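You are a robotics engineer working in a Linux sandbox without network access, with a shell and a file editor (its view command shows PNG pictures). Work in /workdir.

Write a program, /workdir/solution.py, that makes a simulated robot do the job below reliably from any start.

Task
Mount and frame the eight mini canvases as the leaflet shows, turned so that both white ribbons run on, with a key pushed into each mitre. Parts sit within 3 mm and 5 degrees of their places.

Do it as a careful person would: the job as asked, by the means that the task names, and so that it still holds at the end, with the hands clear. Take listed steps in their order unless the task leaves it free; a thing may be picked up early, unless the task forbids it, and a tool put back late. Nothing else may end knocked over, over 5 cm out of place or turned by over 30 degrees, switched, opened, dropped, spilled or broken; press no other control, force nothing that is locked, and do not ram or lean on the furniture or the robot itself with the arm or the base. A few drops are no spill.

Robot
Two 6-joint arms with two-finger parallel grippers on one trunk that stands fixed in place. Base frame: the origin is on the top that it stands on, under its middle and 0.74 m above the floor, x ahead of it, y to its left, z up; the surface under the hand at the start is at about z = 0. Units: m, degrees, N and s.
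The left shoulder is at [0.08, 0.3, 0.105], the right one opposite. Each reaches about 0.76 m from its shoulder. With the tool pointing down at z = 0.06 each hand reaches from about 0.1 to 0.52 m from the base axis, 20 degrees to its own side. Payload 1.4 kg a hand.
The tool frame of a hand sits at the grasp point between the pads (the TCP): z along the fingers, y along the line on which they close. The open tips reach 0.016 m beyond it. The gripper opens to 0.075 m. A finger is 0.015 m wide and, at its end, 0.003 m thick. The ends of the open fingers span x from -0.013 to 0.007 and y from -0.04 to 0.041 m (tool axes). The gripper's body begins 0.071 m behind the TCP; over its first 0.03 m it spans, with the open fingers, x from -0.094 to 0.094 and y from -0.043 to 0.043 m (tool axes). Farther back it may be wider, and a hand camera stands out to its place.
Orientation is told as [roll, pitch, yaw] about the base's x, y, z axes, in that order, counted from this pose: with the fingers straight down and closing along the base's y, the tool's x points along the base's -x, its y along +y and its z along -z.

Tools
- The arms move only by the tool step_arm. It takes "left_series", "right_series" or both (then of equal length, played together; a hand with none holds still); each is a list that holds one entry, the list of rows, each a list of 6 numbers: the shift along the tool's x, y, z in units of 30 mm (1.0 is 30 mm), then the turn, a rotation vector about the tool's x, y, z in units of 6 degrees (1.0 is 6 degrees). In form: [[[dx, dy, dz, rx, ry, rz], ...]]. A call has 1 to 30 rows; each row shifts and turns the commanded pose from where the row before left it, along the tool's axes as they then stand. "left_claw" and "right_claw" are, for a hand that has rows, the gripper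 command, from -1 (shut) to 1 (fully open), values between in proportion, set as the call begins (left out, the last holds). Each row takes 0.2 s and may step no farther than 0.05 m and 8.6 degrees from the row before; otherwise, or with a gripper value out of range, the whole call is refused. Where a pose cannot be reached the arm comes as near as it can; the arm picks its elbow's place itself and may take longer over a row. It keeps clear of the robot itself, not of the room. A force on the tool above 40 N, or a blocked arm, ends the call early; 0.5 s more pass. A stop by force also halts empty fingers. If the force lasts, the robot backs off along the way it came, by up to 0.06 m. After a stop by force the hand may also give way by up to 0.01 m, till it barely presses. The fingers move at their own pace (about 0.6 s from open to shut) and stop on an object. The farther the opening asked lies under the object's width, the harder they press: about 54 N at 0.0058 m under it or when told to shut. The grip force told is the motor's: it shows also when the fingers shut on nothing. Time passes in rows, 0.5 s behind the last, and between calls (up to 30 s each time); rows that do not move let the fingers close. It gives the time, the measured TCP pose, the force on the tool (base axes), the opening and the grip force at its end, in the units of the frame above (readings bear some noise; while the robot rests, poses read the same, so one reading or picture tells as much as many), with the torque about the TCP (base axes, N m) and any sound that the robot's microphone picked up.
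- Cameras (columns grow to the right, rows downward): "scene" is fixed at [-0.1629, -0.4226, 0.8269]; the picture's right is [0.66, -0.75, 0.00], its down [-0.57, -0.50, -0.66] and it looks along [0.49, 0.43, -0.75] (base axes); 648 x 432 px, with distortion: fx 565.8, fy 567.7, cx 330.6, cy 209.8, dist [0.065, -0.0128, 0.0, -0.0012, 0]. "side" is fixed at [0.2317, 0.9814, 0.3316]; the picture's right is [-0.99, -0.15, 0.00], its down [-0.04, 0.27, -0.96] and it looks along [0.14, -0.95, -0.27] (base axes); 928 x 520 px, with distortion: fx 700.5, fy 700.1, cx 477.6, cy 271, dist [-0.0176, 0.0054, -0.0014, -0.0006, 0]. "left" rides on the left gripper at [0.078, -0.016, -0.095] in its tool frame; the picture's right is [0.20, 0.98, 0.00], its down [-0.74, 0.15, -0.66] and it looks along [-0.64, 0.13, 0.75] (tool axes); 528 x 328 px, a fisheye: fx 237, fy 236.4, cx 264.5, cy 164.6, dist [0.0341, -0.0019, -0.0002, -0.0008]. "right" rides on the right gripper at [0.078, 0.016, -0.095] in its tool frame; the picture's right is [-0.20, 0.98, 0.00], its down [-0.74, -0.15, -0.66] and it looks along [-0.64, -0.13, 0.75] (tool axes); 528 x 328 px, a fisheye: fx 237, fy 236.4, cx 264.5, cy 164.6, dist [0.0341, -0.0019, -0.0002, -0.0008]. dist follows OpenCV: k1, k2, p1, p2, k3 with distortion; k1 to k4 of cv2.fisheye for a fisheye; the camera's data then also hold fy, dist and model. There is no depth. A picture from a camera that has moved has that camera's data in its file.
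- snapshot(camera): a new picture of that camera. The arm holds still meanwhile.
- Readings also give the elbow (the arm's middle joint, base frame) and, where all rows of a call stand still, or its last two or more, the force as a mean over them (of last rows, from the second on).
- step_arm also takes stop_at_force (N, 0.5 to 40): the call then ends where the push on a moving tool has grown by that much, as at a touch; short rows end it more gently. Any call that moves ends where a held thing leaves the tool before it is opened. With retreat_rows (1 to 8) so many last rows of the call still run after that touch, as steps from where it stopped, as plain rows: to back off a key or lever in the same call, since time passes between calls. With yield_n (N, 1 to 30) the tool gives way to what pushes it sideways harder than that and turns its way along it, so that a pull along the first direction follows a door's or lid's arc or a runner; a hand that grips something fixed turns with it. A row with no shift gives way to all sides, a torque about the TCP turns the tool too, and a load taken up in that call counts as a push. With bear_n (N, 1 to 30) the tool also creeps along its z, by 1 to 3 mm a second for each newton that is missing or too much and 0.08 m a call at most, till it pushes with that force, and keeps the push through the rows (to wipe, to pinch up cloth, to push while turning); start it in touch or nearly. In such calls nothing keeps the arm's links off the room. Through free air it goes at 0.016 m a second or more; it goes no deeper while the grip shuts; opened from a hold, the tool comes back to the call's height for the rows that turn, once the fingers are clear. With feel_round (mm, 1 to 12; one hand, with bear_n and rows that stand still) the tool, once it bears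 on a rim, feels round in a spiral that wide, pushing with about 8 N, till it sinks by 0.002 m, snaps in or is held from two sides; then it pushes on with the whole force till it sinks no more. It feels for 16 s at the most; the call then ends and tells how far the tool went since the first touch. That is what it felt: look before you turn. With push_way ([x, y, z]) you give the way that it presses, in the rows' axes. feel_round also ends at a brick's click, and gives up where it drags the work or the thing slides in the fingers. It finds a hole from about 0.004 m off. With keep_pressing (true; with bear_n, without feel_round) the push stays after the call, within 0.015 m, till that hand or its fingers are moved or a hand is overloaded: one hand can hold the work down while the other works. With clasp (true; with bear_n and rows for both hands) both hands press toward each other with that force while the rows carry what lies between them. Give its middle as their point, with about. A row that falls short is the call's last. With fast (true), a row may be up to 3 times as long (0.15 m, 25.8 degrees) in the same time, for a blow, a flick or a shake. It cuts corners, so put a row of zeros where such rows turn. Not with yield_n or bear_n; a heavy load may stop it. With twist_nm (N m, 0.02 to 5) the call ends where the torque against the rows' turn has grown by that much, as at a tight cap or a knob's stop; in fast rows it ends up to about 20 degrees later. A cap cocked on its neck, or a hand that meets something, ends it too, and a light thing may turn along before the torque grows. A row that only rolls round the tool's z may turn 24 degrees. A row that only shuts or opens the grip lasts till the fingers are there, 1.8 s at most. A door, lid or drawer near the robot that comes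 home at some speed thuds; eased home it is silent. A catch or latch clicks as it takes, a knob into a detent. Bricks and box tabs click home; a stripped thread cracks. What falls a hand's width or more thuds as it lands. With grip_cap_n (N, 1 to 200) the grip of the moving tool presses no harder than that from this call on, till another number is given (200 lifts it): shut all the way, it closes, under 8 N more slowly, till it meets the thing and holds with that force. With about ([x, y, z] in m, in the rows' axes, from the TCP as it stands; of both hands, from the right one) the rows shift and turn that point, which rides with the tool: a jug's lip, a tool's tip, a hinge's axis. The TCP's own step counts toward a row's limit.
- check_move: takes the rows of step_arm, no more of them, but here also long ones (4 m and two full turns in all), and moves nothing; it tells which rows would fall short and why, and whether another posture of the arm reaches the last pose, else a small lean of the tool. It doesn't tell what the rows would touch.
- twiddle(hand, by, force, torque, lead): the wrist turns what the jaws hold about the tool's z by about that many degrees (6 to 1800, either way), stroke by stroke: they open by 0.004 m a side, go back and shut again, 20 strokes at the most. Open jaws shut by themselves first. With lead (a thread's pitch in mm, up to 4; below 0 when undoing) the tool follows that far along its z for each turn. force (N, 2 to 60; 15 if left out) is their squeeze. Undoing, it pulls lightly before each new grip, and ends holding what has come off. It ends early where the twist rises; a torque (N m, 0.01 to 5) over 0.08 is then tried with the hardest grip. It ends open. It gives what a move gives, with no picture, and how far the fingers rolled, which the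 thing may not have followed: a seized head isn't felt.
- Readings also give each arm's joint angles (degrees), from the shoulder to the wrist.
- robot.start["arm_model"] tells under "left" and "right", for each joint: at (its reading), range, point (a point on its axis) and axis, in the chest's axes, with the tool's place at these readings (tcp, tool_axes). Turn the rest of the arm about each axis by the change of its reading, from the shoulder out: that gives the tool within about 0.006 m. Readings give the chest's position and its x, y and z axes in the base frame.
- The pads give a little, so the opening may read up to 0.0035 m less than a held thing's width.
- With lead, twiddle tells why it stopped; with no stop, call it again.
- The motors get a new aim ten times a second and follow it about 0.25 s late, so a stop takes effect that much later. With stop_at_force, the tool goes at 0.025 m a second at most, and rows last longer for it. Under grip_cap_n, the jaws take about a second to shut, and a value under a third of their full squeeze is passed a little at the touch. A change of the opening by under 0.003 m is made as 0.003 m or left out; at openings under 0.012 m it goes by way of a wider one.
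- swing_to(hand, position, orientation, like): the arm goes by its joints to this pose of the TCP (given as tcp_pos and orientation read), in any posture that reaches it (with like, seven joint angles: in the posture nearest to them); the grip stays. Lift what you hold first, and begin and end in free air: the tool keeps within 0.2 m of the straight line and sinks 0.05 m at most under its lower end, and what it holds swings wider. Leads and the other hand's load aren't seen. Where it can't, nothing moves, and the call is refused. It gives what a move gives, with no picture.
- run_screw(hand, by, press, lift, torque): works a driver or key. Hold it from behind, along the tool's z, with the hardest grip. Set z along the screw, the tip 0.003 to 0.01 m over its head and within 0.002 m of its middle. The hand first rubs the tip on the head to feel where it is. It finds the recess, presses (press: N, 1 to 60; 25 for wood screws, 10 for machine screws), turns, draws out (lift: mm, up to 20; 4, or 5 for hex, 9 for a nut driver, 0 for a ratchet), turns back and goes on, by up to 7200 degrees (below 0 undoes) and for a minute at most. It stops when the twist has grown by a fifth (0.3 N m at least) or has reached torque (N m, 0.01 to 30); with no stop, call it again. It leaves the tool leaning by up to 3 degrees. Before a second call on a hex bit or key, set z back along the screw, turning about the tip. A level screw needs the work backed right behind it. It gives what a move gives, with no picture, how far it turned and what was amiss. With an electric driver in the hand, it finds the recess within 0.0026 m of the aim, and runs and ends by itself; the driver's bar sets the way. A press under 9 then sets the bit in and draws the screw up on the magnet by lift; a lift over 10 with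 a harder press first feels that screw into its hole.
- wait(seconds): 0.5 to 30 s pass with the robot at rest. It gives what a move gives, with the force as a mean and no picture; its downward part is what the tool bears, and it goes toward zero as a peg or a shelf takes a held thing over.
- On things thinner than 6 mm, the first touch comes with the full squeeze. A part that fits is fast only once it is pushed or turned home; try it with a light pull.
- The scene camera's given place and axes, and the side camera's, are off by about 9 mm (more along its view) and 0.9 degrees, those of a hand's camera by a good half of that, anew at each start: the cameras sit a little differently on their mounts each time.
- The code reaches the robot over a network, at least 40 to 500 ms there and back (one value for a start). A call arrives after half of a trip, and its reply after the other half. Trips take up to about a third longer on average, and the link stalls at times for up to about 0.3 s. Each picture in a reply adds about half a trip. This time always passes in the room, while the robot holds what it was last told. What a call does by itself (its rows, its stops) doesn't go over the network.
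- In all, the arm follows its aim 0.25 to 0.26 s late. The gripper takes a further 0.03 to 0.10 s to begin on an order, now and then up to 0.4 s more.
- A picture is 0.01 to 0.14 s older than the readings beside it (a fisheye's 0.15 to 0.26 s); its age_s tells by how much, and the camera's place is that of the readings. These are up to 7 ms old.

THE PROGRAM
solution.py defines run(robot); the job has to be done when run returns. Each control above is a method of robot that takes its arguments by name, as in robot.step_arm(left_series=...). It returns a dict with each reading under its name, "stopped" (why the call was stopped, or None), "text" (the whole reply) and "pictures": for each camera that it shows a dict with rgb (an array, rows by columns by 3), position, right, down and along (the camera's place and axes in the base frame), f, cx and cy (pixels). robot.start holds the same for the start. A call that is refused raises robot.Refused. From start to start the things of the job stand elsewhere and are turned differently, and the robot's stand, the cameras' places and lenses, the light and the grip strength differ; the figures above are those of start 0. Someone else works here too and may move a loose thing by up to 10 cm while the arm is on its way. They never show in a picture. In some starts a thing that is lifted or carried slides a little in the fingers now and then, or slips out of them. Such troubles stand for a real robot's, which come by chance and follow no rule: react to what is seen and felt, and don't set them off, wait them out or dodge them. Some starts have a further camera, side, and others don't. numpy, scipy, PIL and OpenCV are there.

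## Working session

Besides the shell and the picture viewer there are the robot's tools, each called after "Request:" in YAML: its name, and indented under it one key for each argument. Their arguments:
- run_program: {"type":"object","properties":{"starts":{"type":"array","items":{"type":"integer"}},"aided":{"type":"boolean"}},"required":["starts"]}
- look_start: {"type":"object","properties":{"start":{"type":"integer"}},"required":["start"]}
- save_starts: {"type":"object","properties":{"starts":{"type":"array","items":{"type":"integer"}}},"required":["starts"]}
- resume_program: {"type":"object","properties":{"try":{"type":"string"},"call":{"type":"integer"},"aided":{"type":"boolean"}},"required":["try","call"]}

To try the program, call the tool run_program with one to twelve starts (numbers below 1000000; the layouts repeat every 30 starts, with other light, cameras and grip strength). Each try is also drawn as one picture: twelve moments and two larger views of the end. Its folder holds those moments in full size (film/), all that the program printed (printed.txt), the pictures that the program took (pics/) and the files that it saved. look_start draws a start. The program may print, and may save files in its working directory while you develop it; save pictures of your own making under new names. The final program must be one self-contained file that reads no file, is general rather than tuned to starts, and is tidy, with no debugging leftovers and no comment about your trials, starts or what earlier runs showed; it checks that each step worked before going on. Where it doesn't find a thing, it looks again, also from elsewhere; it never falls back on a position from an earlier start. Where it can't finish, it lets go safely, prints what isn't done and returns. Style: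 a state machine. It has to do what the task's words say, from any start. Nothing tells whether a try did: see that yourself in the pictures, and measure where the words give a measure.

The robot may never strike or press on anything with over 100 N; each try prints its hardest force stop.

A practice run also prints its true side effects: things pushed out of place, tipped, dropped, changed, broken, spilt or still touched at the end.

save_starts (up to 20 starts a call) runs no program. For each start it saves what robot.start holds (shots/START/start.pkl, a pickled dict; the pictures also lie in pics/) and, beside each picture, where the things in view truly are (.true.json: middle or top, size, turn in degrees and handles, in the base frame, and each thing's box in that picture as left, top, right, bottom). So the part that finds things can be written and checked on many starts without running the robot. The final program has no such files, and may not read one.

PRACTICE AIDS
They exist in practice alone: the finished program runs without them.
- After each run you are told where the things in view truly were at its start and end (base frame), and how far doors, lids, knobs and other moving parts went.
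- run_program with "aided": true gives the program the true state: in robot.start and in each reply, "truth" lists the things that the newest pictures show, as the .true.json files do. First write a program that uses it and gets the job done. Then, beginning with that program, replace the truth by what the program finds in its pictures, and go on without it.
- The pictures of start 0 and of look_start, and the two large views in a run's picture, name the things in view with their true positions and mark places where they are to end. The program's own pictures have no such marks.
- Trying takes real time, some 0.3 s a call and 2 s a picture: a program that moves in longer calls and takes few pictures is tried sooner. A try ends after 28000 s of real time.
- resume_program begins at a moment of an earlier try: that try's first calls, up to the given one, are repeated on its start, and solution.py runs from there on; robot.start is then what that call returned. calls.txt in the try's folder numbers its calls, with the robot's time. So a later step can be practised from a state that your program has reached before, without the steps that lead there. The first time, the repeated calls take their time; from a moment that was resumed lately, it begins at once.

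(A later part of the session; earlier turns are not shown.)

```bash
cd /workdir && cat src/c_vision.py src/d_shapes.py
```

```text
# --------------------------------------------------------------------------------------
# Pictures, and fitting solid models to their edges
# --------------------------------------------------------------------------------------

MATERIALS = {  # rough colours of upward and of upright faces
    "table": ((125, 130, 130), (125, 130, 130)),
    "finger": ((42, 42, 40), (42, 42, 40)),
    "board": ((58, 58, 56), (25, 25, 25)),
    "pale": ((222, 195, 140), (145, 118, 75)),
    "dowel": ((95, 70, 55), (45, 30, 22)),
    "bar": ((185, 140, 80), (105, 75, 38)),
    "hole": ((70, 48, 22), (70, 48, 22)),
    "key": ((85, 65, 55), (40, 31, 27)),
    "purple": ((105, 55, 160), (62, 30, 98)),
    "blue": ((40, 90, 195), (20, 48, 115)),
    "teal": ((30, 135, 145), (14, 78, 85)),
    "green": ((65, 155, 60), (36, 90, 32)),
    "pink": ((215, 110, 165), (135, 65, 100)),
    "red": ((185, 42, 42), (110, 22, 24)),
    "orange": ((225, 120, 45), (135, 68, 22)),
    "yellow": ((215, 195, 28), (130, 115, 14)),
}
GLARE = 0.8  # how far blur carries the bright side over an edge (pixels at full contrast)
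CHROMA = 1.0  # the extra weight of hue over brightness when edges are compared


class Picture:
    """One picture with its lens. `pose` is where the camera is taken to be."""

    def __init__(self, data):
        self.rgb = np.asarray(data["rgb"], np.float32)
        axes = np.array([data["right"], data["down"], data["along"]], float).T
        self.pose = pose(data["position"], orthonormal(axes))
        self.focal = np.array([data["f"], data.get("fy", data["f"])], float)
        self.centre = np.array([data["cx"], data["cy"]], float)
        self.dist = np.array(data.get("dist", np.zeros(5)), float)
        self.fisheye = data.get("model") == "fisheye"
        self.size = np.array(self.rgb.shape[1::-1])
        self.slopes = {}

    def project(self, points):
        """Pixels of points in the camera's axes."""
        x, y, z, k = points[..., 0], points[..., 1], points[..., 2], self.dist
        if self.fisheye:
            r = np.hypot(x, y) + 1e-12
            t = np.arctan2(r, z)
            s = np.minimum(t * t, 2.5)
            m = t * (1 + s * (k[0] + s * (k[1] + s * (k[2] + s * k[3])))) / r
            return np.stack([x * m, y * m], -1) * self.focal + self.centre
        z = np.maximum(z, 1e-6)
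        x, y = np.clip(x / z, -1.8, 1.8), np.clip(y / z, -1.8, 1.8)
        s = x * x + y * y
        m = 1 + np.minimum(s, 2) * (k[0] + np.minimum(s, 2) * (k[1] + s * k[4]))
        u = x * m + 2 * k[2] * x * y + k[3] * (s + 2 * x * x)
        v = y * m + 2 * k[3] * x * y + k[2] * (s + 2 * y * y)
        return np.stack([u, v], -1) * self.focal + self.centre

    def rays(self, pixels):
        """Unit rays, in the camera's axes, through pixels."""
        n, k = (np.asarray(pixels, float) - self.centre) / self.focal, self.dist
        if self.fisheye:
            t = r = np.linalg.norm(n, axis=-1, keepdims=True) + 1e-12
            for _ in range(4):
                s = np.minimum(t * t, 2.5)
                t = r / (1 + s * (k[0] + s * (k[1] + s * (k[2] + s * k[3]))))
            return np.concatenate([n * np.sin(t) / r, np.cos(t)], -1)
        rays = np.concatenate([n, np.ones_like(n[..., :1])], -1)
        for _ in range(6):
            rays[..., :2] -= (self.project(rays) - self.centre) / self.focal - n
        return unit(rays)

    def pixels(self, points):
        """Pixels of points in the base frame."""
        return self.project(apply(inv(self.pose), points))

    def inside(self, pixels, margin=3):
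        ok = ((pixels >= margin) & (pixels <= self.size - 1 - margin)).all(-1)
        if self.fisheye:
            ok &= np.linalg.norm(pixels - self.centre, axis=-1) < self.size[0] / 2 - 6 - margin
        return ok

    def sample(self, pixels, image=None):
        """Colours at an array (rows, columns, 2) of pixels."""
        pixels = pixels.astype(np.float32)
        return cv2.remap(self.rgb if image is None else image, pixels[..., 0], pixels[..., 1],
                         cv2.INTER_LINEAR, borderMode=cv2.BORDER_REPLICATE)

    def slope(self, blur):
        """The colours' gradients along columns and rows."""
        if blur not in self.slopes:
            soft = cv2.GaussianBlur(self.rgb, (0, 0), blur)
            self.slopes[blur] = [cv2.Sobel(soft, -1, a, 1 - a, ksize=1) * (1.25 * blur) for a in (1, 0)]
        return self.slopes[blur]


class Convex:
    """A convex solid of one material."""

    def __init__(self, corners, material):
        corners = np.array(corners, float)
        planes = np.unique(ConvexHull(corners).equations.round(7), axis=0)
        self.normals, self.offsets = planes[:, :3], planes[:, 3]
        self.middle = (corners.min(0) + corners.max(0)) / 2
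        self.radius = np.linalg.norm(corners - self.middle, axis=1).max()
        self.top, self.side = np.array(MATERIALS[material], np.float32)

    def hit(self, origin, rays):
        """Which rays meet the solid, how far away, and the normals there."""
        rate = rays @ self.normals.T
        depth = -(self.normals @ origin + self.offsets) / np.where(rate == 0, 1e-12, rate)
        entering = np.where(rate < 0, depth, -np.inf)
        enter, leave = entering.max(1), np.where(rate < 0, np.inf, depth).min(1)
        met = (enter < leave) & (enter > 0)
        return met, enter[met], self.normals[entering[met].argmax(1)]


class Shape:
    """Convex solids, and points with directions along the edges that pictures can show."""

    def __init__(self):
        self.solids = []
        self.bounds = np.zeros((0, 4))
        self.points = np.zeros((0, 3))
        self.tangents = np.zeros((0, 3))

    def solid(self, corners, material):
        solid = Convex(corners, material)
        self.solids.append(solid)
        self.bounds = np.vstack([self.bounds, np.r_[solid.middle, solid.radius]])

    def edge(self, a, b, spacing):
        a, b = np.array(a, float), np.array(b, float)
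        n = max(1, int(round(np.linalg.norm(b - a) / spacing)))
        self.points = np.vstack([self.points, a + np.outer((np.arange(n) + 1) / (n + 1), b - a)])
        self.tangents = np.vstack([self.tangents, np.tile(unit(b - a), (n, 1))])

    def ring(self, outline, z, spacing):
        for a, b in zip(outline, np.roll(outline, -1, 0)):
            self.edge((*a, z), (*b, z), spacing)

    def uprights(self, outline, bottom, top, spacing):
        for corner in outline:
            self.edge((*corner, bottom), (*corner, top), spacing)

    def prism(self, outline, bottom, top, material, spacing=None):
        """An upright convex prism; with a spacing, its edges are looked for."""
        self.solid([(*c, z) for c in outline for z in (bottom, top)], material)
        if spacing:
            self.ring(outline, bottom, spacing)
            self.ring(outline, top, spacing)
            self.uprights(outline, bottom, top, spacing)


def rectangle(half_x, half_y, x=0.0, y=0.0):
    return np.array([(1, 1), (-1, 1), (-1, -1), (1, -1)]) * (half_x, half_y) + (x, y)


def circle(radius, x=0.0, y=0.0, corners=12):
    a = np.arange(corners) * 2 * np.pi / corners
    return np.stack([x + radius * np.cos(a), y + radius * np.sin(a)], 1)


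def look_along(camera, rays, things):
    """Casts rays (camera's axes) at (shape, pose) things. Gives depths and expected colours."""
    depth = np.full(len(rays), np.inf)
    colours = np.tile(np.array(MATERIALS["table"][0], np.float32), (len(rays), 1))
    if not len(rays):
        return depth, colours
    rays = rays @ camera[:3, :3].T
    axis = unit(rays.mean(0))
    cone = np.arccos(np.clip((rays @ axis).min(), -1, 1))
    for shape, T in things:
        middles = apply(T, shape.bounds[:, :3]) - camera[:3, 3]
        ratio = shape.bounds[:, 3] / np.linalg.norm(middles, axis=1)
        spans, middles = np.where(ratio < 1, np.arcsin(np.minimum(ratio, 1)), np.pi), unit(middles)
        origin = (camera[:3, 3] - T[:3, 3]) @ T[:3, :3]
        for i in np.flatnonzero(np.arccos(np.clip(middles @ axis, -1, 1)) < cone + spans):
            index, solid = np.flatnonzero(rays @ middles[i] > np.cos(spans[i])), shape.solids[i]
            if len(index):
                met, far, normals = solid.hit(origin, rays[index] @ T[:3, :3])
                nearer = far < depth[index[met]]
                index, up = index[met][nearer], np.clip(normals[nearer] @ T[2, :3], 0, 1)[:, None] ** 2
                depth[index] = far[nearer]
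                colours[index] = up * solid.top + (1 - up) * solid.side
    return depth, colours


PROFILE = np.arange(-3.25, 3.3, 0.5)


class Outline:
    """The edges of a shape that should show in a picture, each with its step in colour."""

    def __init__(self, picture, shape, T, others):
        seen = inv(picture.pose) @ T
        points, tangents = apply(seen, shape.points), shape.tangents @ seen[:3, :3].T
        pixels = picture.project(points)
        along = picture.project(points + 1e-4 * tangents) - pixels
        things = [(shape, T)] + list(others)
        distance = np.linalg.norm(points, axis=1)
        length = np.linalg.norm(along, axis=1) / 1e-4 * distance
        keep = np.flatnonzero(picture.inside(pixels) & (length > 0.25 * picture.focal[0]) & (points[:, 2] > 0))
        depth, _ = look_along(picture.pose, unit(points[keep]), things)
        keep = keep[depth > distance[keep] - 0.6 * MM]
        normals = unit(along[keep])[:, ::-1] * (1, -1)
        across = pixels[keep, None] + PROFILE[:, None] * normals[:, None]
        _, colours = look_along(picture.pose, picture.rays(across.reshape(-1, 2)), things)
        colours = colours.reshape(len(keep), len(PROFILE), 3)
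        middle = len(PROFILE) // 2
        step = colours[:, middle] - colours[:, middle - 1]
        hue = unit(step + CHROMA * (step - step.mean(1, keepdims=True)))
        steps = np.einsum("npc,nc->np", np.diff(colours, axis=1), hue)
        fine = np.linspace(-2, 2, 41)
        blurred = steps @ np.exp(-0.5 * ((PROFILE[1:, None] - 0.25 - fine) / 1.15) ** 2)
        bias = fine[blurred.argmax(1)]
        good = (np.linalg.norm(step, axis=1) > 12) & (abs(bias) < 1.5) & (blurred.max(1) > 10)
        self.picture, self.index = picture, keep[good]
        self.points = shape.points[self.index]
        self.normals, self.hue, self.bias = normals[good], hue[good], bias[good]
        self.strength = blurred.max(1)[good]
        self.noise = 0.35 + 0.6 * abs(self.bias) + 6 / self.strength

    def place(self, T):
        """The edges' pixels with the shape at T, and their rates (6, edges, 2) under small motions."""
        seen = inv(self.picture.pose) @ T
        moved = apply(seen, self.points) + 1e-5 * np.vstack([np.zeros(3), seen[:3, :3].T])[:, None]
        pixels = self.picture.project(moved)
        rates = (pixels[1:] - pixels[0]) / 1e-5
        turns = np.cross(self.points.T[:, :, None], rates, axis=0)
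        return pixels[0], np.concatenate([rates, turns])

    def scores(self, pixels, blur):
        """How well the picture shows each edge at (trials, edges, 2) pixels, from about 0 to 1."""
        dx, dy = (self.picture.sample(pixels, g) for g in self.picture.slope(blur))
        weights = (self.hue / (0.6 * self.strength + 5)[:, None]).astype(np.float32)
        step = np.einsum("tnc,nc->tn", dx, weights * self.normals[:, :1].astype(np.float32))
        step += np.einsum("tnc,nc->tn", dy, weights * self.normals[:, 1:].astype(np.float32))
        return np.clip(step, -0.3, 1)

    def search(self, pixels, reach):
        """The offset of the best edge near each pixel, and whether there is one."""
        offsets = np.arange(-reach - 2, reach + 2.1, 0.5)
        across = pixels[:, None] + offsets[:, None] * self.normals[:, None]
        aside = self.normals[:, None, ::-1] * (1, -1)
        colours = sum(self.picture.sample(across + s * aside) for s in (-1, 0, 1)) / 3
        values = np.einsum("npc,nc->np", colours, self.hue)
        rise = (values[:, 3:] + values[:, 2:-1] - values[:, 1:-2] - values[:, :-3]) * 1.3
        places = offsets[2:-3] + 0.25
        left, mid, right = rise[:, :-2], rise[:, 1:-1], rise[:, 2:]
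        worth = np.minimum(mid / self.strength[:, None], 0.8)
        worth *= np.exp(-0.5 * ((places - self.bias[:, None]) / reach) ** 2)
        worth[(mid < left) | (mid < right)] = -1
        rows, best = np.arange(len(pixels)), worth.argmax(1)
        left, mid, right = left[rows, best], mid[rows, best], right[rows, best]
        fraction = np.clip((left - right) / np.minimum(left - 2 * mid + right, -1e-6), -1, 1)
        found = (worth[rows, best] > 0) & (mid > np.maximum(5, 0.2 * self.strength))
        before, after = (np.einsum("nc,nc->n", colours[rows, best + i], abs(self.hue)) + 1 for i in (0, 5))
        self.contrast = np.sign(self.hue.sum(1)) * abs(after - before) / (after + before) * abs(self.hue.sum(1)) / abs(self.hue).sum(1)
        return places[best] + 0.25 * fraction - self.bias + GLARE * self.contrast, found


class Fit:
    """Brings shapes onto a picture's edges.

    `bodies` are (shape, guessed pose) pairs and `covariance` is that of their small motions,
    each in its own axes. `others` only hide things. `motion` is the result, `shares` tell
    how much of each outline was found and `counts` how many edge points that is.
    """

    def __init__(self, picture, bodies, covariance, others=()):
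        self.picture, self.bodies, self.others = picture, bodies, list(others)
        self.covariance = covariance
        self.motion = np.zeros(6 * len(bodies))
        self.information = np.zeros_like(covariance)
        self.shares, self.counts = np.zeros(len(bodies)), np.zeros(len(bodies), int)
        self.errors = {}
        self.trace()
        if self.outlines:
            self.seek()
            for reaches in ((4, 2.5), (1.5, 1.5)):
                self.trace()
                for reach in reaches:
                    self.refine(reach)

    def pose(self, i=0):
        return self.bodies[i][1] @ from_vector(self.motion[6 * i:6 * i + 6])

    def trace(self):
        placed = [(shape, self.pose(i)) for i, (shape, _) in enumerate(self.bodies)]
        outlines = {i: Outline(self.picture, *body, placed[:i] + placed[i + 1:] + self.others)
                    for i, body in enumerate(placed)}
        self.outlines = {i: outline for i, outline in outlines.items() if len(outline.points) >= 5}

    def seek(self):
        """Where the guess may be many pixels off, tries random motions, from coarse to fine."""
        placed = {i: outline.place(self.pose(i)) for i, outline in self.outlines.items()}
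        values, axes = np.linalg.eigh(self.covariance)
        root = axes * np.sqrt(np.maximum(values, 0))
        rates = {i: np.einsum("kj,knc->jnc", root[6 * i:6 * i + 6], placed[i][1]) for i in placed}
        width = np.sqrt(np.median(np.concatenate([(r ** 2).sum((0, 2)) for r in rates.values()])))
        total = sum(len(outline.points) for outline in self.outlines.values())
        chance, best, scale = np.random.default_rng(0), np.zeros((1, len(root))), 1.2
        while width * scale > 1.6:
            blur = min((1.5, 2.5, 4, 6), key=lambda b: abs(b - 0.4 * width * scale))
            n = int(np.clip(60 * width * scale, 200, 1200))
            trials = best[chance.integers(len(best), size=n)] + scale * chance.normal(size=(n, len(root)))
            trials[:len(best)] = best
            scores = sum(outline.scores(placed[i][0] + np.tensordot(trials, rates[i], 1), blur).sum(1)
                         for i, outline in self.outlines.items()) / total
            best, scale = trials[np.argsort(-scores)[:5]], 0.42 * scale
        self.motion = root @ best[0]

    def refine(self, reach):
        edges = {}
        for i, outline in self.outlines.items():
            pixels, rates = outline.place(self.pose(i))
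            offsets, found = outline.search(pixels, reach)
            slopes = np.einsum("knc,nc->nk", rates, outline.normals)
            edges[i] = offsets + slopes @ self.motion[6 * i:6 * i + 6], slopes, found
        for scale in (reach, reach / 1.5, reach / 2):
            self.information, pull = np.zeros_like(self.covariance), np.zeros_like(self.motion)
            for i, (targets, slopes, found) in edges.items():
                block = slice(6 * i, 6 * i + 6)
                misses = targets - slopes @ self.motion[block]
                weights = 0.5 * found / self.outlines[i].noise ** 2 / (1 + (misses / (0.7 * scale)) ** 2) ** 2
                self.information[block, block] = slopes.T @ (slopes * weights[:, None])
                pull[block] = slopes.T @ (weights * targets)
            identity = np.eye(len(pull))
            self.motion = np.linalg.solve(self.covariance @ self.information + identity, self.covariance @ pull)
        self.shares[:], self.counts[:] = 0, 0
        for i, (targets, slopes, found) in edges.items():
            self.errors[i] = np.where(found, targets - slopes @ self.motion[6 * i:6 * i + 6], 9.0)
            self.counts[i] = (abs(self.errors[i]) < 1.0).sum()
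            self.shares[i] = self.counts[i] / len(found)


# --------------------------------------------------------------------------------------
# The kit and the hand as solid models. A part's origin is the middle of its underside
# --------------------------------------------------------------------------------------

BOARD_HALF, BOARD_TOP = (0.095, 0.160), 0.014
JIG_HALF, JIG_TOP, CLEAT_TOP, CLEAT_WIDTH = (0.1063, 0.1712), 0.0053, 0.0126, 0.0098
PLINTH_HALF, PLINTH_TOP, BLOCK_HALF, BLOCK_TOP = 0.021, 0.0223, 0.0161, 0.0293
DOWEL_RADIUS, DOWEL_TOP = 0.004, 0.031
BLOCKS = list(itertools.product((0.0325, -0.0325), (0.0975, 0.0325, -0.0325, -0.0975)))
DOWELS = [(a * x, b * y) for x, y in ((0.082, 0.090), (0.035, 0.147)) for a in (1, -1) for b in (1, -1)]
FRAME_HALF = (0.082, 0.147)  # to the bars' middle lines
BAR_HALF_WIDTH, BAR_HEIGHT, MITRE_GAP, HOLE_RADIUS = 0.01292, 0.01985, 0.00013, 0.00456
BAR_HALF_LENGTH = {"long bar": 0.160, "short bar": 0.095}
BAR_HOLE = {"long bar": 0.090, "short bar": 0.035}
SLOT_INSET = 0.00405  # from the middle of a mitre toward the frame's inside
SLOT_HALF, SLOT_WAIST, SLOT_FLOOR = (0.0122, 0.0070), 0.0037, 0.010
CANVAS_HALF, CANVAS_HEIGHT, CANVAS_SEAT = 0.0248, 0.0154, 0.022
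KEY_HALF, KEY_WAIST, KEY_HEIGHT = (0.01187, 0.0064), 0.0035, 0.0178

# The leaflet's picture, seen from the robot: the far row, then the near one, from left to right.
COLOURS = ("purple", "blue", "teal", "green", "pink", "red", "orange", "yellow")

# Cross-sections of a finger: height, front edge, back edge, inner face, outer face (tool axes).
FINGER = np.array([(16, 7, -4.4, 0.2, 2.76), (6.2, 6.9, -13.5, 0.06, 4.57), (-11, 7, -28.8, 0.94, 7.56),
                   (-43, 7, -58, 2.96, 20.9), (-64, 7, -62, 3.5, 24)]) * MM
FINGER_TIP = 0.016
FULL_OPENING = 0.075


def seats(kind, colour=None):
    """The places, in the board's axes, that such a part may take."""
    if kind == "canvas":
        return [flat(*BLOCKS[COLOURS.index(colour)], -90 * DEG, CANVAS_SEAT)]
    if kind == "long bar":
        return [flat(a * FRAME_HALF[0], 0, -a * 90 * DEG, BOARD_TOP) for a in (1, -1)]
    if kind == "short bar":
        return [flat(0, b * FRAME_HALF[1], (1 - b) * 90 * DEG, BOARD_TOP) for b in (1, -1)]
    x, y = np.array(FRAME_HALF) - SLOT_INSET * np.sqrt(0.5)
    return [flat(a * x, b * y, -a * b * 45 * DEG + flip, BOARD_TOP + SLOT_FLOOR)
            for a in (1, -1) for b in (1, -1) for flip in (0, np.pi)]


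@functools.cache
def board_shape():
    shape = Shape()
    shape.prism(rectangle(*BOARD_HALF), JIG_TOP, BOARD_TOP, "board")
    shape.ring(rectangle(*BOARD_HALF), BOARD_TOP, 8 * MM)
    for x, y in BLOCKS:
        shape.prism(rectangle(PLINTH_HALF, PLINTH_HALF, x, y), BOARD_TOP, PLINTH_TOP, "board", 14 * MM)
        shape.prism(rectangle(BLOCK_HALF, BLOCK_HALF, x, y), PLINTH_TOP, BLOCK_TOP, "pale", 8 * MM)
    for x, y in DOWELS:
        shape.prism(circle(DOWEL_RADIUS, x, y), BOARD_TOP, DOWEL_TOP - MM, "dowel")
        shape.ring(circle(DOWEL_RADIUS, x, y), BOARD_TOP, 5 * MM)
        shape.uprights(circle(DOWEL_RADIUS, x, y), BOARD_TOP, DOWEL_TOP - MM, 5 * MM)
    shape.prism(rectangle(*JIG_HALF), 0, JIG_TOP, "pale", 30 * MM)
    half = CLEAT_WIDTH / 2
    for a in (1, -1):
        for cleat in (rectangle(half, 0.120, a * (JIG_HALF[0] - half)),
                      rectangle(0.060, half, 0, a * (JIG_HALF[1] - half))):
            shape.prism(cleat, JIG_TOP, CLEAT_TOP, "pale")
            shape.ring(cleat, CLEAT_TOP, 25 * MM)
    return shape


@functools.cache
def bar_shape(kind):
    """A mitred bar along x, with its outer edge at +y, two holes and half a slot in each mitre."""
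    shape, width = Shape(), BAR_HALF_WIDTH
    along, inward = unit(np.array([1.0, 1.0])), unit(np.array([-1.0, 1.0]))
    middle = np.array([FRAME_HALF[kind == "long bar"], 0])
    face, slot = middle + MITRE_GAP * inward, middle - SLOT_INSET * along
    neck, back = slot + MITRE_GAP * inward, slot + SLOT_HALF[0] * inward
    end = np.array([(face[0] - face[1] - width, -width), neck - SLOT_WAIST * along, back - SLOT_HALF[1] * along,
                    back + SLOT_HALF[1] * along, neck + SLOT_WAIST * along, (face[0] - face[1] + width, width)])
    plain = end[2, 0]
    shape.prism(rectangle(plain, width), 0, BAR_HEIGHT, "bar")
    for sign in (1, -1):
        for piece in ([(plain, -width), *end[:3]], [end[2], end[3], (end[3, 0], width), (plain, width)],
                      [*end[3:], (end[3, 0], width)]):
            shape.prism(np.array(piece) * (sign, 1), 0, BAR_HEIGHT, "bar")
        shape.prism(end[1:5] * (sign, 1), 0, SLOT_FLOOR, "bar")
        corners = end * (sign, 1)
        for a, b in itertools.pairwise(corners):
            shape.edge((*a, BAR_HEIGHT), (*b, BAR_HEIGHT), 2 * MM)
        shape.edge((*corners[0], 0), (*corners[-1], 0), 4 * MM)
        shape.uprights(corners[[0, -1]], 0, BAR_HEIGHT, 4 * MM)
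        hole = circle(HOLE_RADIUS, sign * BAR_HOLE[kind])
        shape.prism(hole, BAR_HEIGHT - 0.1 * MM, BAR_HEIGHT + 0.01 * MM, "hole")
        shape.ring(hole, BAR_HEIGHT, 5 * MM)
    for (x, y), z in itertools.product(end[[0, -1]], (0, BAR_HEIGHT)):
        shape.edge((-x, y, z), (x, y, z), 6 * MM)
    return shape


@functools.cache
def canvas_shape(colour):
    shape = Shape()
    shape.prism(rectangle(CANVAS_HALF, CANVAS_HALF), 0, CANVAS_HEIGHT, colour, 4 * MM)
    return shape


@functools.cache
def key_shape():
    shape, (x, y) = Shape(), KEY_HALF
    outline = np.array([(x, y), (0, KEY_WAIST), (-x, y), (-x, -y), (0, -KEY_WAIST), (x, -y)])
    shape.prism(outline[[0, 1, 4, 5]], 0, KEY_HEIGHT, "key")
    shape.prism(outline[1:5], 0, KEY_HEIGHT, "key")
    shape.ring(outline, 0, 2.5 * MM)
    shape.ring(outline, KEY_HEIGHT, 2.5 * MM)
    shape.uprights(outline, 0, KEY_HEIGHT, 3 * MM)
    return shape


@functools.cache
def hand_shape(opening):
    shape = Shape()
    for sign in (1, -1):
        levels = np.array([[(front, inner, z), (front, outer, z), (back, outer, z), (back, inner, z)]
                           for z, front, back, inner, outer in FINGER])
        levels = (levels + (0, opening / 2, 0)) * (1, sign, 1)
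        for lower, upper in itertools.pairwise(levels):
            shape.solid(np.vstack([lower, upper]), "finger")
        for level, corner in itertools.product(range(3), (0, 1, 3)):
            shape.edge(levels[level, corner], levels[level + 1, corner], 3 * MM if level else 2 * MM)
        shape.edge(levels[0, 0], levels[0, 1], 0.7 * MM)
    shape.solid(list(itertools.product((-0.094, 0.009), (-0.065, 0.065), (-0.058, -0.075))), "finger")
    return shape
```

```bash
cd /workdir && cat src/e_arm.py src/f_belief.py src/g_scene.py
```

```text
# --------------------------------------------------------------------------------------
# An arm: where its tool truly is, and how to drive its soft, sticky joints
# --------------------------------------------------------------------------------------

STIFFNESS = np.array([80, 80, 80, 10, 10, 10.0])  # N m per radian
BACKLASH = np.array([0.17, 0.07, 0.04, 0.07, 0.14, 0.08]) * DEG
FLEX = np.array([0, 0.06, 0, 0.35, 0.8, 0]) * DEG  # beyond the encoders, per N m
DRIFT = spread(0.45, 0.11)  # what the calibration leaves over; it changes with the posture
NUDGE_YIELD = np.array([0.8, 1.0, 1.0, 0.8, 0.65, 0.9])  # how much of a push beyond the friction is followed
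READING_NOISE = spread(0.08, 0.06)
ROW_SHIFT, ROW_TURN = 0.048, 8.3 * DEG


class Interrupted(Exception):
    """A move was stopped or refused."""


class Arm:
    """`q` are the joints as read, `command` those that the motors were last told.

    The true tool pose follows from the readings by the calibration `state`: joint offsets,
    then small motions of the arm's foot, of the tool, and a drift that fades as the arm moves.
    """

    def __init__(self, robot, name, belief):
        self.robot, self.name, self.belief = robot, name, belief
        self.side = 1 if name == "left" else -1
        self.state = np.zeros(24)
        self.state[[8, 10, 12, 14, 16]] = -1.8 * MM, -1.0 * DEG, -1.1 * MM, -1.3 * MM, -0.2 * DEG
        self.slack = np.zeros(6)
        self.trailing, self.breakaway = np.ones((2, 6)), np.ones((2, 6))
        self.read(robot.start)
        self.command, self.claw = self.q, self.opening
        self.load = None
        self.nominal_mount = inv(forward(self.q, self.side)) @ Picture(robot.start["pictures"][name]).pose
        self.mount = self.nominal_mount
        prior = block_diag(np.diag((np.array([0.5, 0.4, 0.4, 3, 1.6, 2.6]) * DEG) ** 2),
                           spread((5, 5, 2.5), (0.2, 0.35, 0.01)), spread(0.4, 0.15), DRIFT)
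        tie = np.eye(24)
        tie[6:9, :6] = -jacobian(self.q, self.side)[:3]
        belief.add(self, tie @ prior @ tie.T)

    def read(self, reply):
        rotation = Rotation.from_euler("xyz", reply[self.name + "_orientation"], degrees=True).as_matrix()
        told = np.delete(reply[self.name + "_joint angles"], 2) * DEG
        T = forward(told, self.side)
        gap = np.r_[reply[self.name + "_tcp_pos"] - T[:3, 3], to_vector(pose(rotation=rotation) @ DOWN @ inv(T))[3:]]
        rates = jacobian(told, self.side)
        self.q = told + rates.T @ np.linalg.solve(rates @ rates.T + READING_NOISE / (0.04 * DEG) ** 2, gap)
        self.opening = reply[self.name + "_grip_width"]
        self.grip_force = reply[self.name + "_gripper_force"]
        self.force = np.array(reply[self.name + "_ft_force"])

    def finger_gap(self):
        return GRIP_WIDTH[self.load.kind] if self.load else max(self.opening, 0)

    # Calibration

    def correct(self, change):
        self.state += change

    def foot(self):
        return pose(shoulder(self.side)) @ from_vector(self.state[6:12]) @ pose(-shoulder(self.side))

    def bend(self, q):
        return self.state[:6] + self.slack + FLEX * weight_torques(q, self.side)

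    def tool(self, q=None):
        """The true tool pose at these readings (the present ones if none are given)."""
        q = self.q if q is None else q
        return self.foot() @ forward(q + self.bend(q), self.side) @ from_vector(self.state[12:18] + self.state[18:])

    def joints(self, T):
        """The readings at which the tool is truly at T (..., 4, 4)."""
        q = backward(inv(self.foot()) @ T @ inv(from_vector(self.state[12:18] + self.state[18:])), self.side)
        return q - self.bend(q - self.state[:6])

    def camera(self, q=None):
        return self.tool(q) @ self.mount

    def sensitivity(self):
        """How the tool moves, in its own axes, with each number of the calibration."""
        T = self.tool()
        to_tool = block_diag(T[:3, :3].T, T[:3, :3].T)
        return np.hstack([to_tool @ jacobian(self.q + self.state[:6], self.side),
                          carry_over(inv(T) @ pose(shoulder(self.side))), np.eye(6), np.eye(6)])

    # Driving

    def friction(self, q):
        """How far each joint trails its command."""
        band = np.tile(np.array([0.42, 0.35, 1.15, 1.3, 1.05, 0.88]) * DEG, np.shape(q)[:-1] + (1,))
        band[..., 1] += 0.14 * DEG * abs(weight_torques(q, self.side)[..., 1])
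        return band

    def send(self, commands, opening=None, **options):
        """Plays joint commands, one a row; steps that are too long take several rows."""
        rows, before = [], self.q
        for start, end in itertools.pairwise([self.command, *commands]):
            step = to_vector(inv(forward(start, self.side)) @ forward(end, self.side))
            n = int(max(np.linalg.norm(step[:3]) / ROW_SHIFT, np.linalg.norm(step[3:]) / ROW_TURN)) + 1
            for a, b in itertools.pairwise(np.linspace(start, end, n + 1)):
                step = to_vector(inv(forward(a, self.side)) @ forward(b, self.side))
                rows.append(np.r_[step[:3] / 0.03, step[3:] / (6 * DEG)].tolist())
        if opening is not None:
            self.claw = opening
            options[self.name + "_claw"] = float(np.clip(2 * opening / FULL_OPENING - 1, -1, 1))
        for first in range(0, len(rows), 30):
            try:
                reply = self.robot.step_arm(**{self.name + "_series": [rows[first:first + 30]]}, **options)
            except self.robot.Refused as refusal:
                raise Interrupted(str(refusal)) from refusal
            self.read(reply)
            if reply["stopped"]:
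                break
        self.command = commands[-1]
        self.moved(before)
        return reply

    def moved(self, before):
        travel, drift = self.q - before, slice(self.block.stop - 6, self.block.stop)
        slack, self.slack = self.slack, np.clip(self.slack - travel, -BACKLASH, BACKLASH)
        kept = 0.97 * np.exp(-np.linalg.norm(travel) / (40 * DEG))
        self.state[18:] *= kept
        self.belief.fade(drift, kept, DRIFT)
        play = self.sensitivity()[:, :6] * np.minimum(0.4 * abs(travel) + 0.2 * abs(self.slack - slack), 0.4 * BACKLASH)
        self.belief.covariance[drift, drift] += play @ play.T

    def follow(self, waypoints, pace=1.0, opening=None, free=True):
        """Goes through joint waypoints, each joint's command leading by its friction, and eases to a stop."""
        path = np.array([self.q, *waypoints])
        tools = forward(path, self.side)
        shifts = np.linalg.norm(np.diff(tools[:, :3, 3], axis=0), axis=1) / 0.036
        turns = abs(np.diff(path, axis=0) / (np.array([6, 5, 6, 6, 6, 7.4]) * DEG)).max(1)
        rows = np.r_[0, np.cumsum(np.maximum(shifts, turns) / pace + 1e-6)]
        times = np.linspace(0, 1, int(np.ceil(rows[-1] * 1.15)) + 2)[1:]
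        ramp = min(0.5, 2.0 / len(times))
        progress = np.where(times < 1 - ramp, times, 1 - ramp / 2 - (1 - times) ** 2 / (2 * ramp)) / (1 - ramp / 2)
        path = np.stack([np.interp(progress * rows[-1], rows, joint) for joint in path.T], 1)
        lead, slack, leads = np.zeros(6), self.slack, []
        for step in np.diff(np.vstack([self.q, path]), axis=0):
            lead = np.clip(lead + step / (0.2 * DEG), -1, 1)
            slack = np.clip(slack - step, -BACKLASH, BACKLASH)
            leads.append(lead)
        band = self.friction(path)
        commands = path + leads * band * np.where(np.array(leads) > 0, *self.trailing)
        commands = np.clip(commands, JOINT_LOW + 0.3 * DEG, JOINT_HIGH - 0.3 * DEG)
        reply = self.send([*commands, commands[-1]], opening)
        self.slack = slack
        if reply["stopped"]:
            raise Interrupted(reply["stopped"])
        if free:
            for way, sign in enumerate((1, -1)):
                trailed = np.clip(sign * (self.command - self.q) / band[-1], 0.3, 1.8)
                self.trailing[way] += 0.25 * (lead * sign == 1) * (trailed - self.trailing[way])

    def nudge(self, change):
        """Moves joints by a fraction of their friction, with a short push; it learns how hard that has to be."""
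        before, band, signs = self.q, self.friction(self.q), np.sign(change)
        push = signs * (band * np.where(change > 0, *self.breakaway) + abs(change) / NUDGE_YIELD)
        self.send([before, before + push, before + push, before])
        missing = signs * (change - (self.q - before)) / NUDGE_YIELD / band
        for way, sign in enumerate((1, -1)):
            self.breakaway[way] += (signs == sign) * np.clip(0.5 * missing, -0.08, 0.12)
        self.breakaway = np.clip(self.breakaway, 0.6, 1.7)
        return push / band

    def line(self, T, start=None):
        """Joint waypoints along the straight way to the true tool pose T."""
        start = self.tool() if start is None else start
        step = to_vector(inv(start) @ T)
        n = int(np.linalg.norm(step[:3]) / 0.008 + np.linalg.norm(step[3:]) / (5 * DEG)) + 1
        return self.joints(np.array([start @ from_vector(step * (i + 1) / n) for i in range(n)]))

    def glide(self, T, pace=0.5, opening=None, free=True):
        waypoints = self.line(T)
        if np.isnan(waypoints).any():
            raise Interrupted("out of reach")
        self.follow(waypoints, pace, opening, free)

    def set_fingers(self, opening):
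        """Moves the fingers while the joints rest without strain."""
        self.send([self.q] * 3, opening)

    def resume(self):
        """After a stop the motors' command is unknown; this sets it to where the arm is."""
        T, before = forward(self.q, self.side), self.q
        angles = Rotation.from_matrix((T @ DOWN)[:3, :3]).as_euler("xyz", degrees=True)
        self.read(self.robot.swing_to(hand=self.name, position=T[:3, 3].tolist(), orientation=angles.tolist()))
        self.command = before
        self.moved(before)


# --------------------------------------------------------------------------------------
# What is known of the arms, the cameras and the things, in one Kalman filter
# --------------------------------------------------------------------------------------

class Belief:
    """The joint covariance of all members. A member has a `block` and can `correct` itself."""

    def __init__(self):
        self.covariance = np.zeros((0, 0))
        self.members = []

    def add(self, member, covariance):
        member.block = slice(len(self.covariance), len(self.covariance) + len(covariance))
        self.covariance = block_diag(self.covariance, covariance)
        self.members.append(member)

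    def fade(self, block, kept, covariance):
        """Keeps that share of what is known of a block; the rest goes back to a prior."""
        self.covariance[block] *= kept
        self.covariance[:, block] *= kept
        self.covariance[block, block] += (1 - kept ** 2) * covariance

    def loosen(self, member, covariance):
        self.covariance[member.block, member.block] += covariance

    def derive(self, member, rates):
        """The member's error becomes `rates` times the errors of all."""
        change = np.eye(len(self.covariance))
        change[member.block] = rates
        self.covariance = change @ self.covariance @ change.T

    def update(self, rates, fit, firm=True):
        """Takes in a fit of motions that are `rates` times the errors of all."""
        gain = np.linalg.solve(fit.covariance, rates @ self.covariance).T
        change = gain @ fit.motion
        for member in self.members:
            member.correct(change[member.block])
        if firm:
            left = np.linalg.solve(fit.covariance @ fit.information + np.eye(len(rates)), fit.covariance)
            self.covariance -= gain @ (fit.covariance - left) @ gain.T
            self.covariance = (self.covariance + self.covariance.T) / 2


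class Body:
    """A thing or a fixed camera. Its `pose` is in the base frame, or in the tool's while it is held."""

    def __init__(self, belief, shape=None):
        self.belief, self.shape = belief, shape
        self.pose = self.holder = None
        belief.add(self, np.zeros((6, 6)))

    def correct(self, change):
        if self.pose is not None:
            self.pose = self.pose @ from_vector(change)

    def place(self):
        return self.holder.tool() @ self.pose if self.holder else self.pose

    def assume(self, T, covariance, anchor=None):
        """Forgets what was known: the body is at T, give or take, relative to an arm or body, if one is given."""
        self.pose, self.holder = T, None
        self.belief.derive(self, motion_rates(anchor, T) if anchor else 0)
        self.belief.loosen(self, covariance)


def motion_rates(member, T):
    """How a frame T that rides on an arm's tool or on a body moves with the errors of all."""
    rates = np.zeros((6, len(member.belief.covariance)))
    if isinstance(member, Arm):
        rates[:, member.block] = carry_over(inv(T) @ member.tool()) @ member.sensitivity()
        return rates
    rates[:, member.block] = carry_over(inv(T) @ member.place())
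    return rates + motion_rates(member.holder, T) if member.holder else rates


# --------------------------------------------------------------------------------------
# The scene: the board and the parts, followed with the hand cameras
# --------------------------------------------------------------------------------------

ON_TABLE = spread((0, 0, 0.2), (0.08, 0.08, 0))
MODEL_ERROR = spread(0.07, 0.05)


def lying(shift_mm, turn_deg):
    """The covariance of a thing that lies on the table."""
    return ON_TABLE + spread((shift_mm, shift_mm, 0), (0, 0, turn_deg))


class Part(Body):
    """`seat` is its place in the board's axes, from the time that it has been put there."""

    def __init__(self, belief, kind, colour=None):
        if kind == "canvas":
            shape, self.size = canvas_shape(colour), (CANVAS_HALF, CANVAS_HALF, CANVAS_HEIGHT)
        elif kind == "key":
            shape, self.size = key_shape(), (*KEY_HALF, KEY_HEIGHT)
        else:
            shape, self.size = bar_shape(kind), (BAR_HALF_LENGTH[kind], BAR_HALF_WIDTH, BAR_HEIGHT)
        super().__init__(belief, shape)
        self.kind, self.colour, self.seat = kind, colour, None
        self.name = f"{colour} canvas" if colour else kind

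    def box(self, T=None):
        x, y, height = self.size
        return (self.place() if T is None else T) @ shift(z=height / 2), (x, y, height / 2)


class Scene:
    def __init__(self, robot):
        self.robot, self.belief = robot, Belief()
        self.arms = [Arm(robot, name, self.belief) for name in ("left", "right")]
        self.board = Body(self.belief, board_shape())
        self.parts = [Part(self.belief, "canvas", colour) for colour in COLOURS]
        self.parts += [Part(self.belief, kind) for kind in ["short bar"] * 2 + ["long bar"] * 2 + ["key"] * 4]

    def other(self, arm):
        return self.arms[arm is self.arms[0]]

    def known(self):
        return [body for body in [self.board] + self.parts if body.pose is not None]

    def snapshot(self, arm):
        picture = Picture(self.robot.snapshot(camera=arm.name)["pictures"][arm.name])
        picture.pose = arm.camera()
        return picture

    def find_mount(self, arm, picture):
        """Finds how the camera sits on the hand from the outline of the open fingers."""
        picture.pose = arm.nominal_mount
        lever = carry_over(arm.nominal_mount)
        fit = Fit(picture, [(hand_shape(FULL_OPENING), np.eye(4))], lever @ spread((3, 3, 6), 0.35) @ lever.T)
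        if fit.shares[0] > 0.6:
            arm.mount = inv(fit.pose()) @ arm.nominal_mount
        return fit.shares[0] > 0.6

    def hiding(self, arm, but=()):
        """What may hide things from this arm's camera."""
        hand = (hand_shape(round(arm.finger_gap(), 4)), arm.tool())
        return [hand] + [(body.shape, body.place()) for body in self.known() if body not in but]

    def match(self, arm, picture, bodies):
        picture.pose = arm.camera()
        rates = np.vstack([motion_rates(body, body.place()) - motion_rates(arm, body.place()) for body in bodies])
        covariance = rates @ self.belief.covariance @ rates.T + block_diag(*[MODEL_ERROR] * len(bodies))
        return rates, Fit(picture, [(body.shape, body.place()) for body in bodies], covariance,
                          self.hiding(arm, bodies))

    def observe(self, arm, picture, bodies, least=0.55):
        """Corrects the belief with those of the bodies that the picture shows, and returns them."""
        bodies, settled = list(bodies), False
        while bodies:
            rates, fit = self.match(arm, picture, bodies)
            shown = [body for body, share, count in zip(bodies, fit.shares, fit.counts) if share > least and count > 7]
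            if not shown:
                break
            if len(shown) < len(fit.outlines):
                bodies = shown
                continue
            settled = settled or abs(fit.motion.reshape(-1, 6) / np.repeat((2 * MM, DEG), 3)).max() < 1
            self.belief.update(rates, fit, firm=settled)
            if settled:
                return shown
            settled = True
        return []

    def nearby(self, arm, reach=0.24):
        """The known things near a hand's camera."""
        camera = arm.camera()[:3, 3]
        near = [part for part in self.parts if part.pose is not None
                and box_distance(camera[None], [part.box()])[0] < reach]
        return [self.board] + near


def box_distance(points, boxes):
    """How far each point is from the nearest of the (pose, half sizes) boxes."""
    frames, halves = np.array([T for T, _ in boxes]), np.array([half for _, half in boxes])
    local = points @ frames[:, :3, :3] - frames[:, None, :3, 3] @ frames[:, :3, :3]
    beyond = abs(local) - halves[:, None]
    return (np.sqrt((np.maximum(beyond, 0) ** 2).sum(-1)) + np.minimum(beyond.max(-1), 0)).min(0)
```

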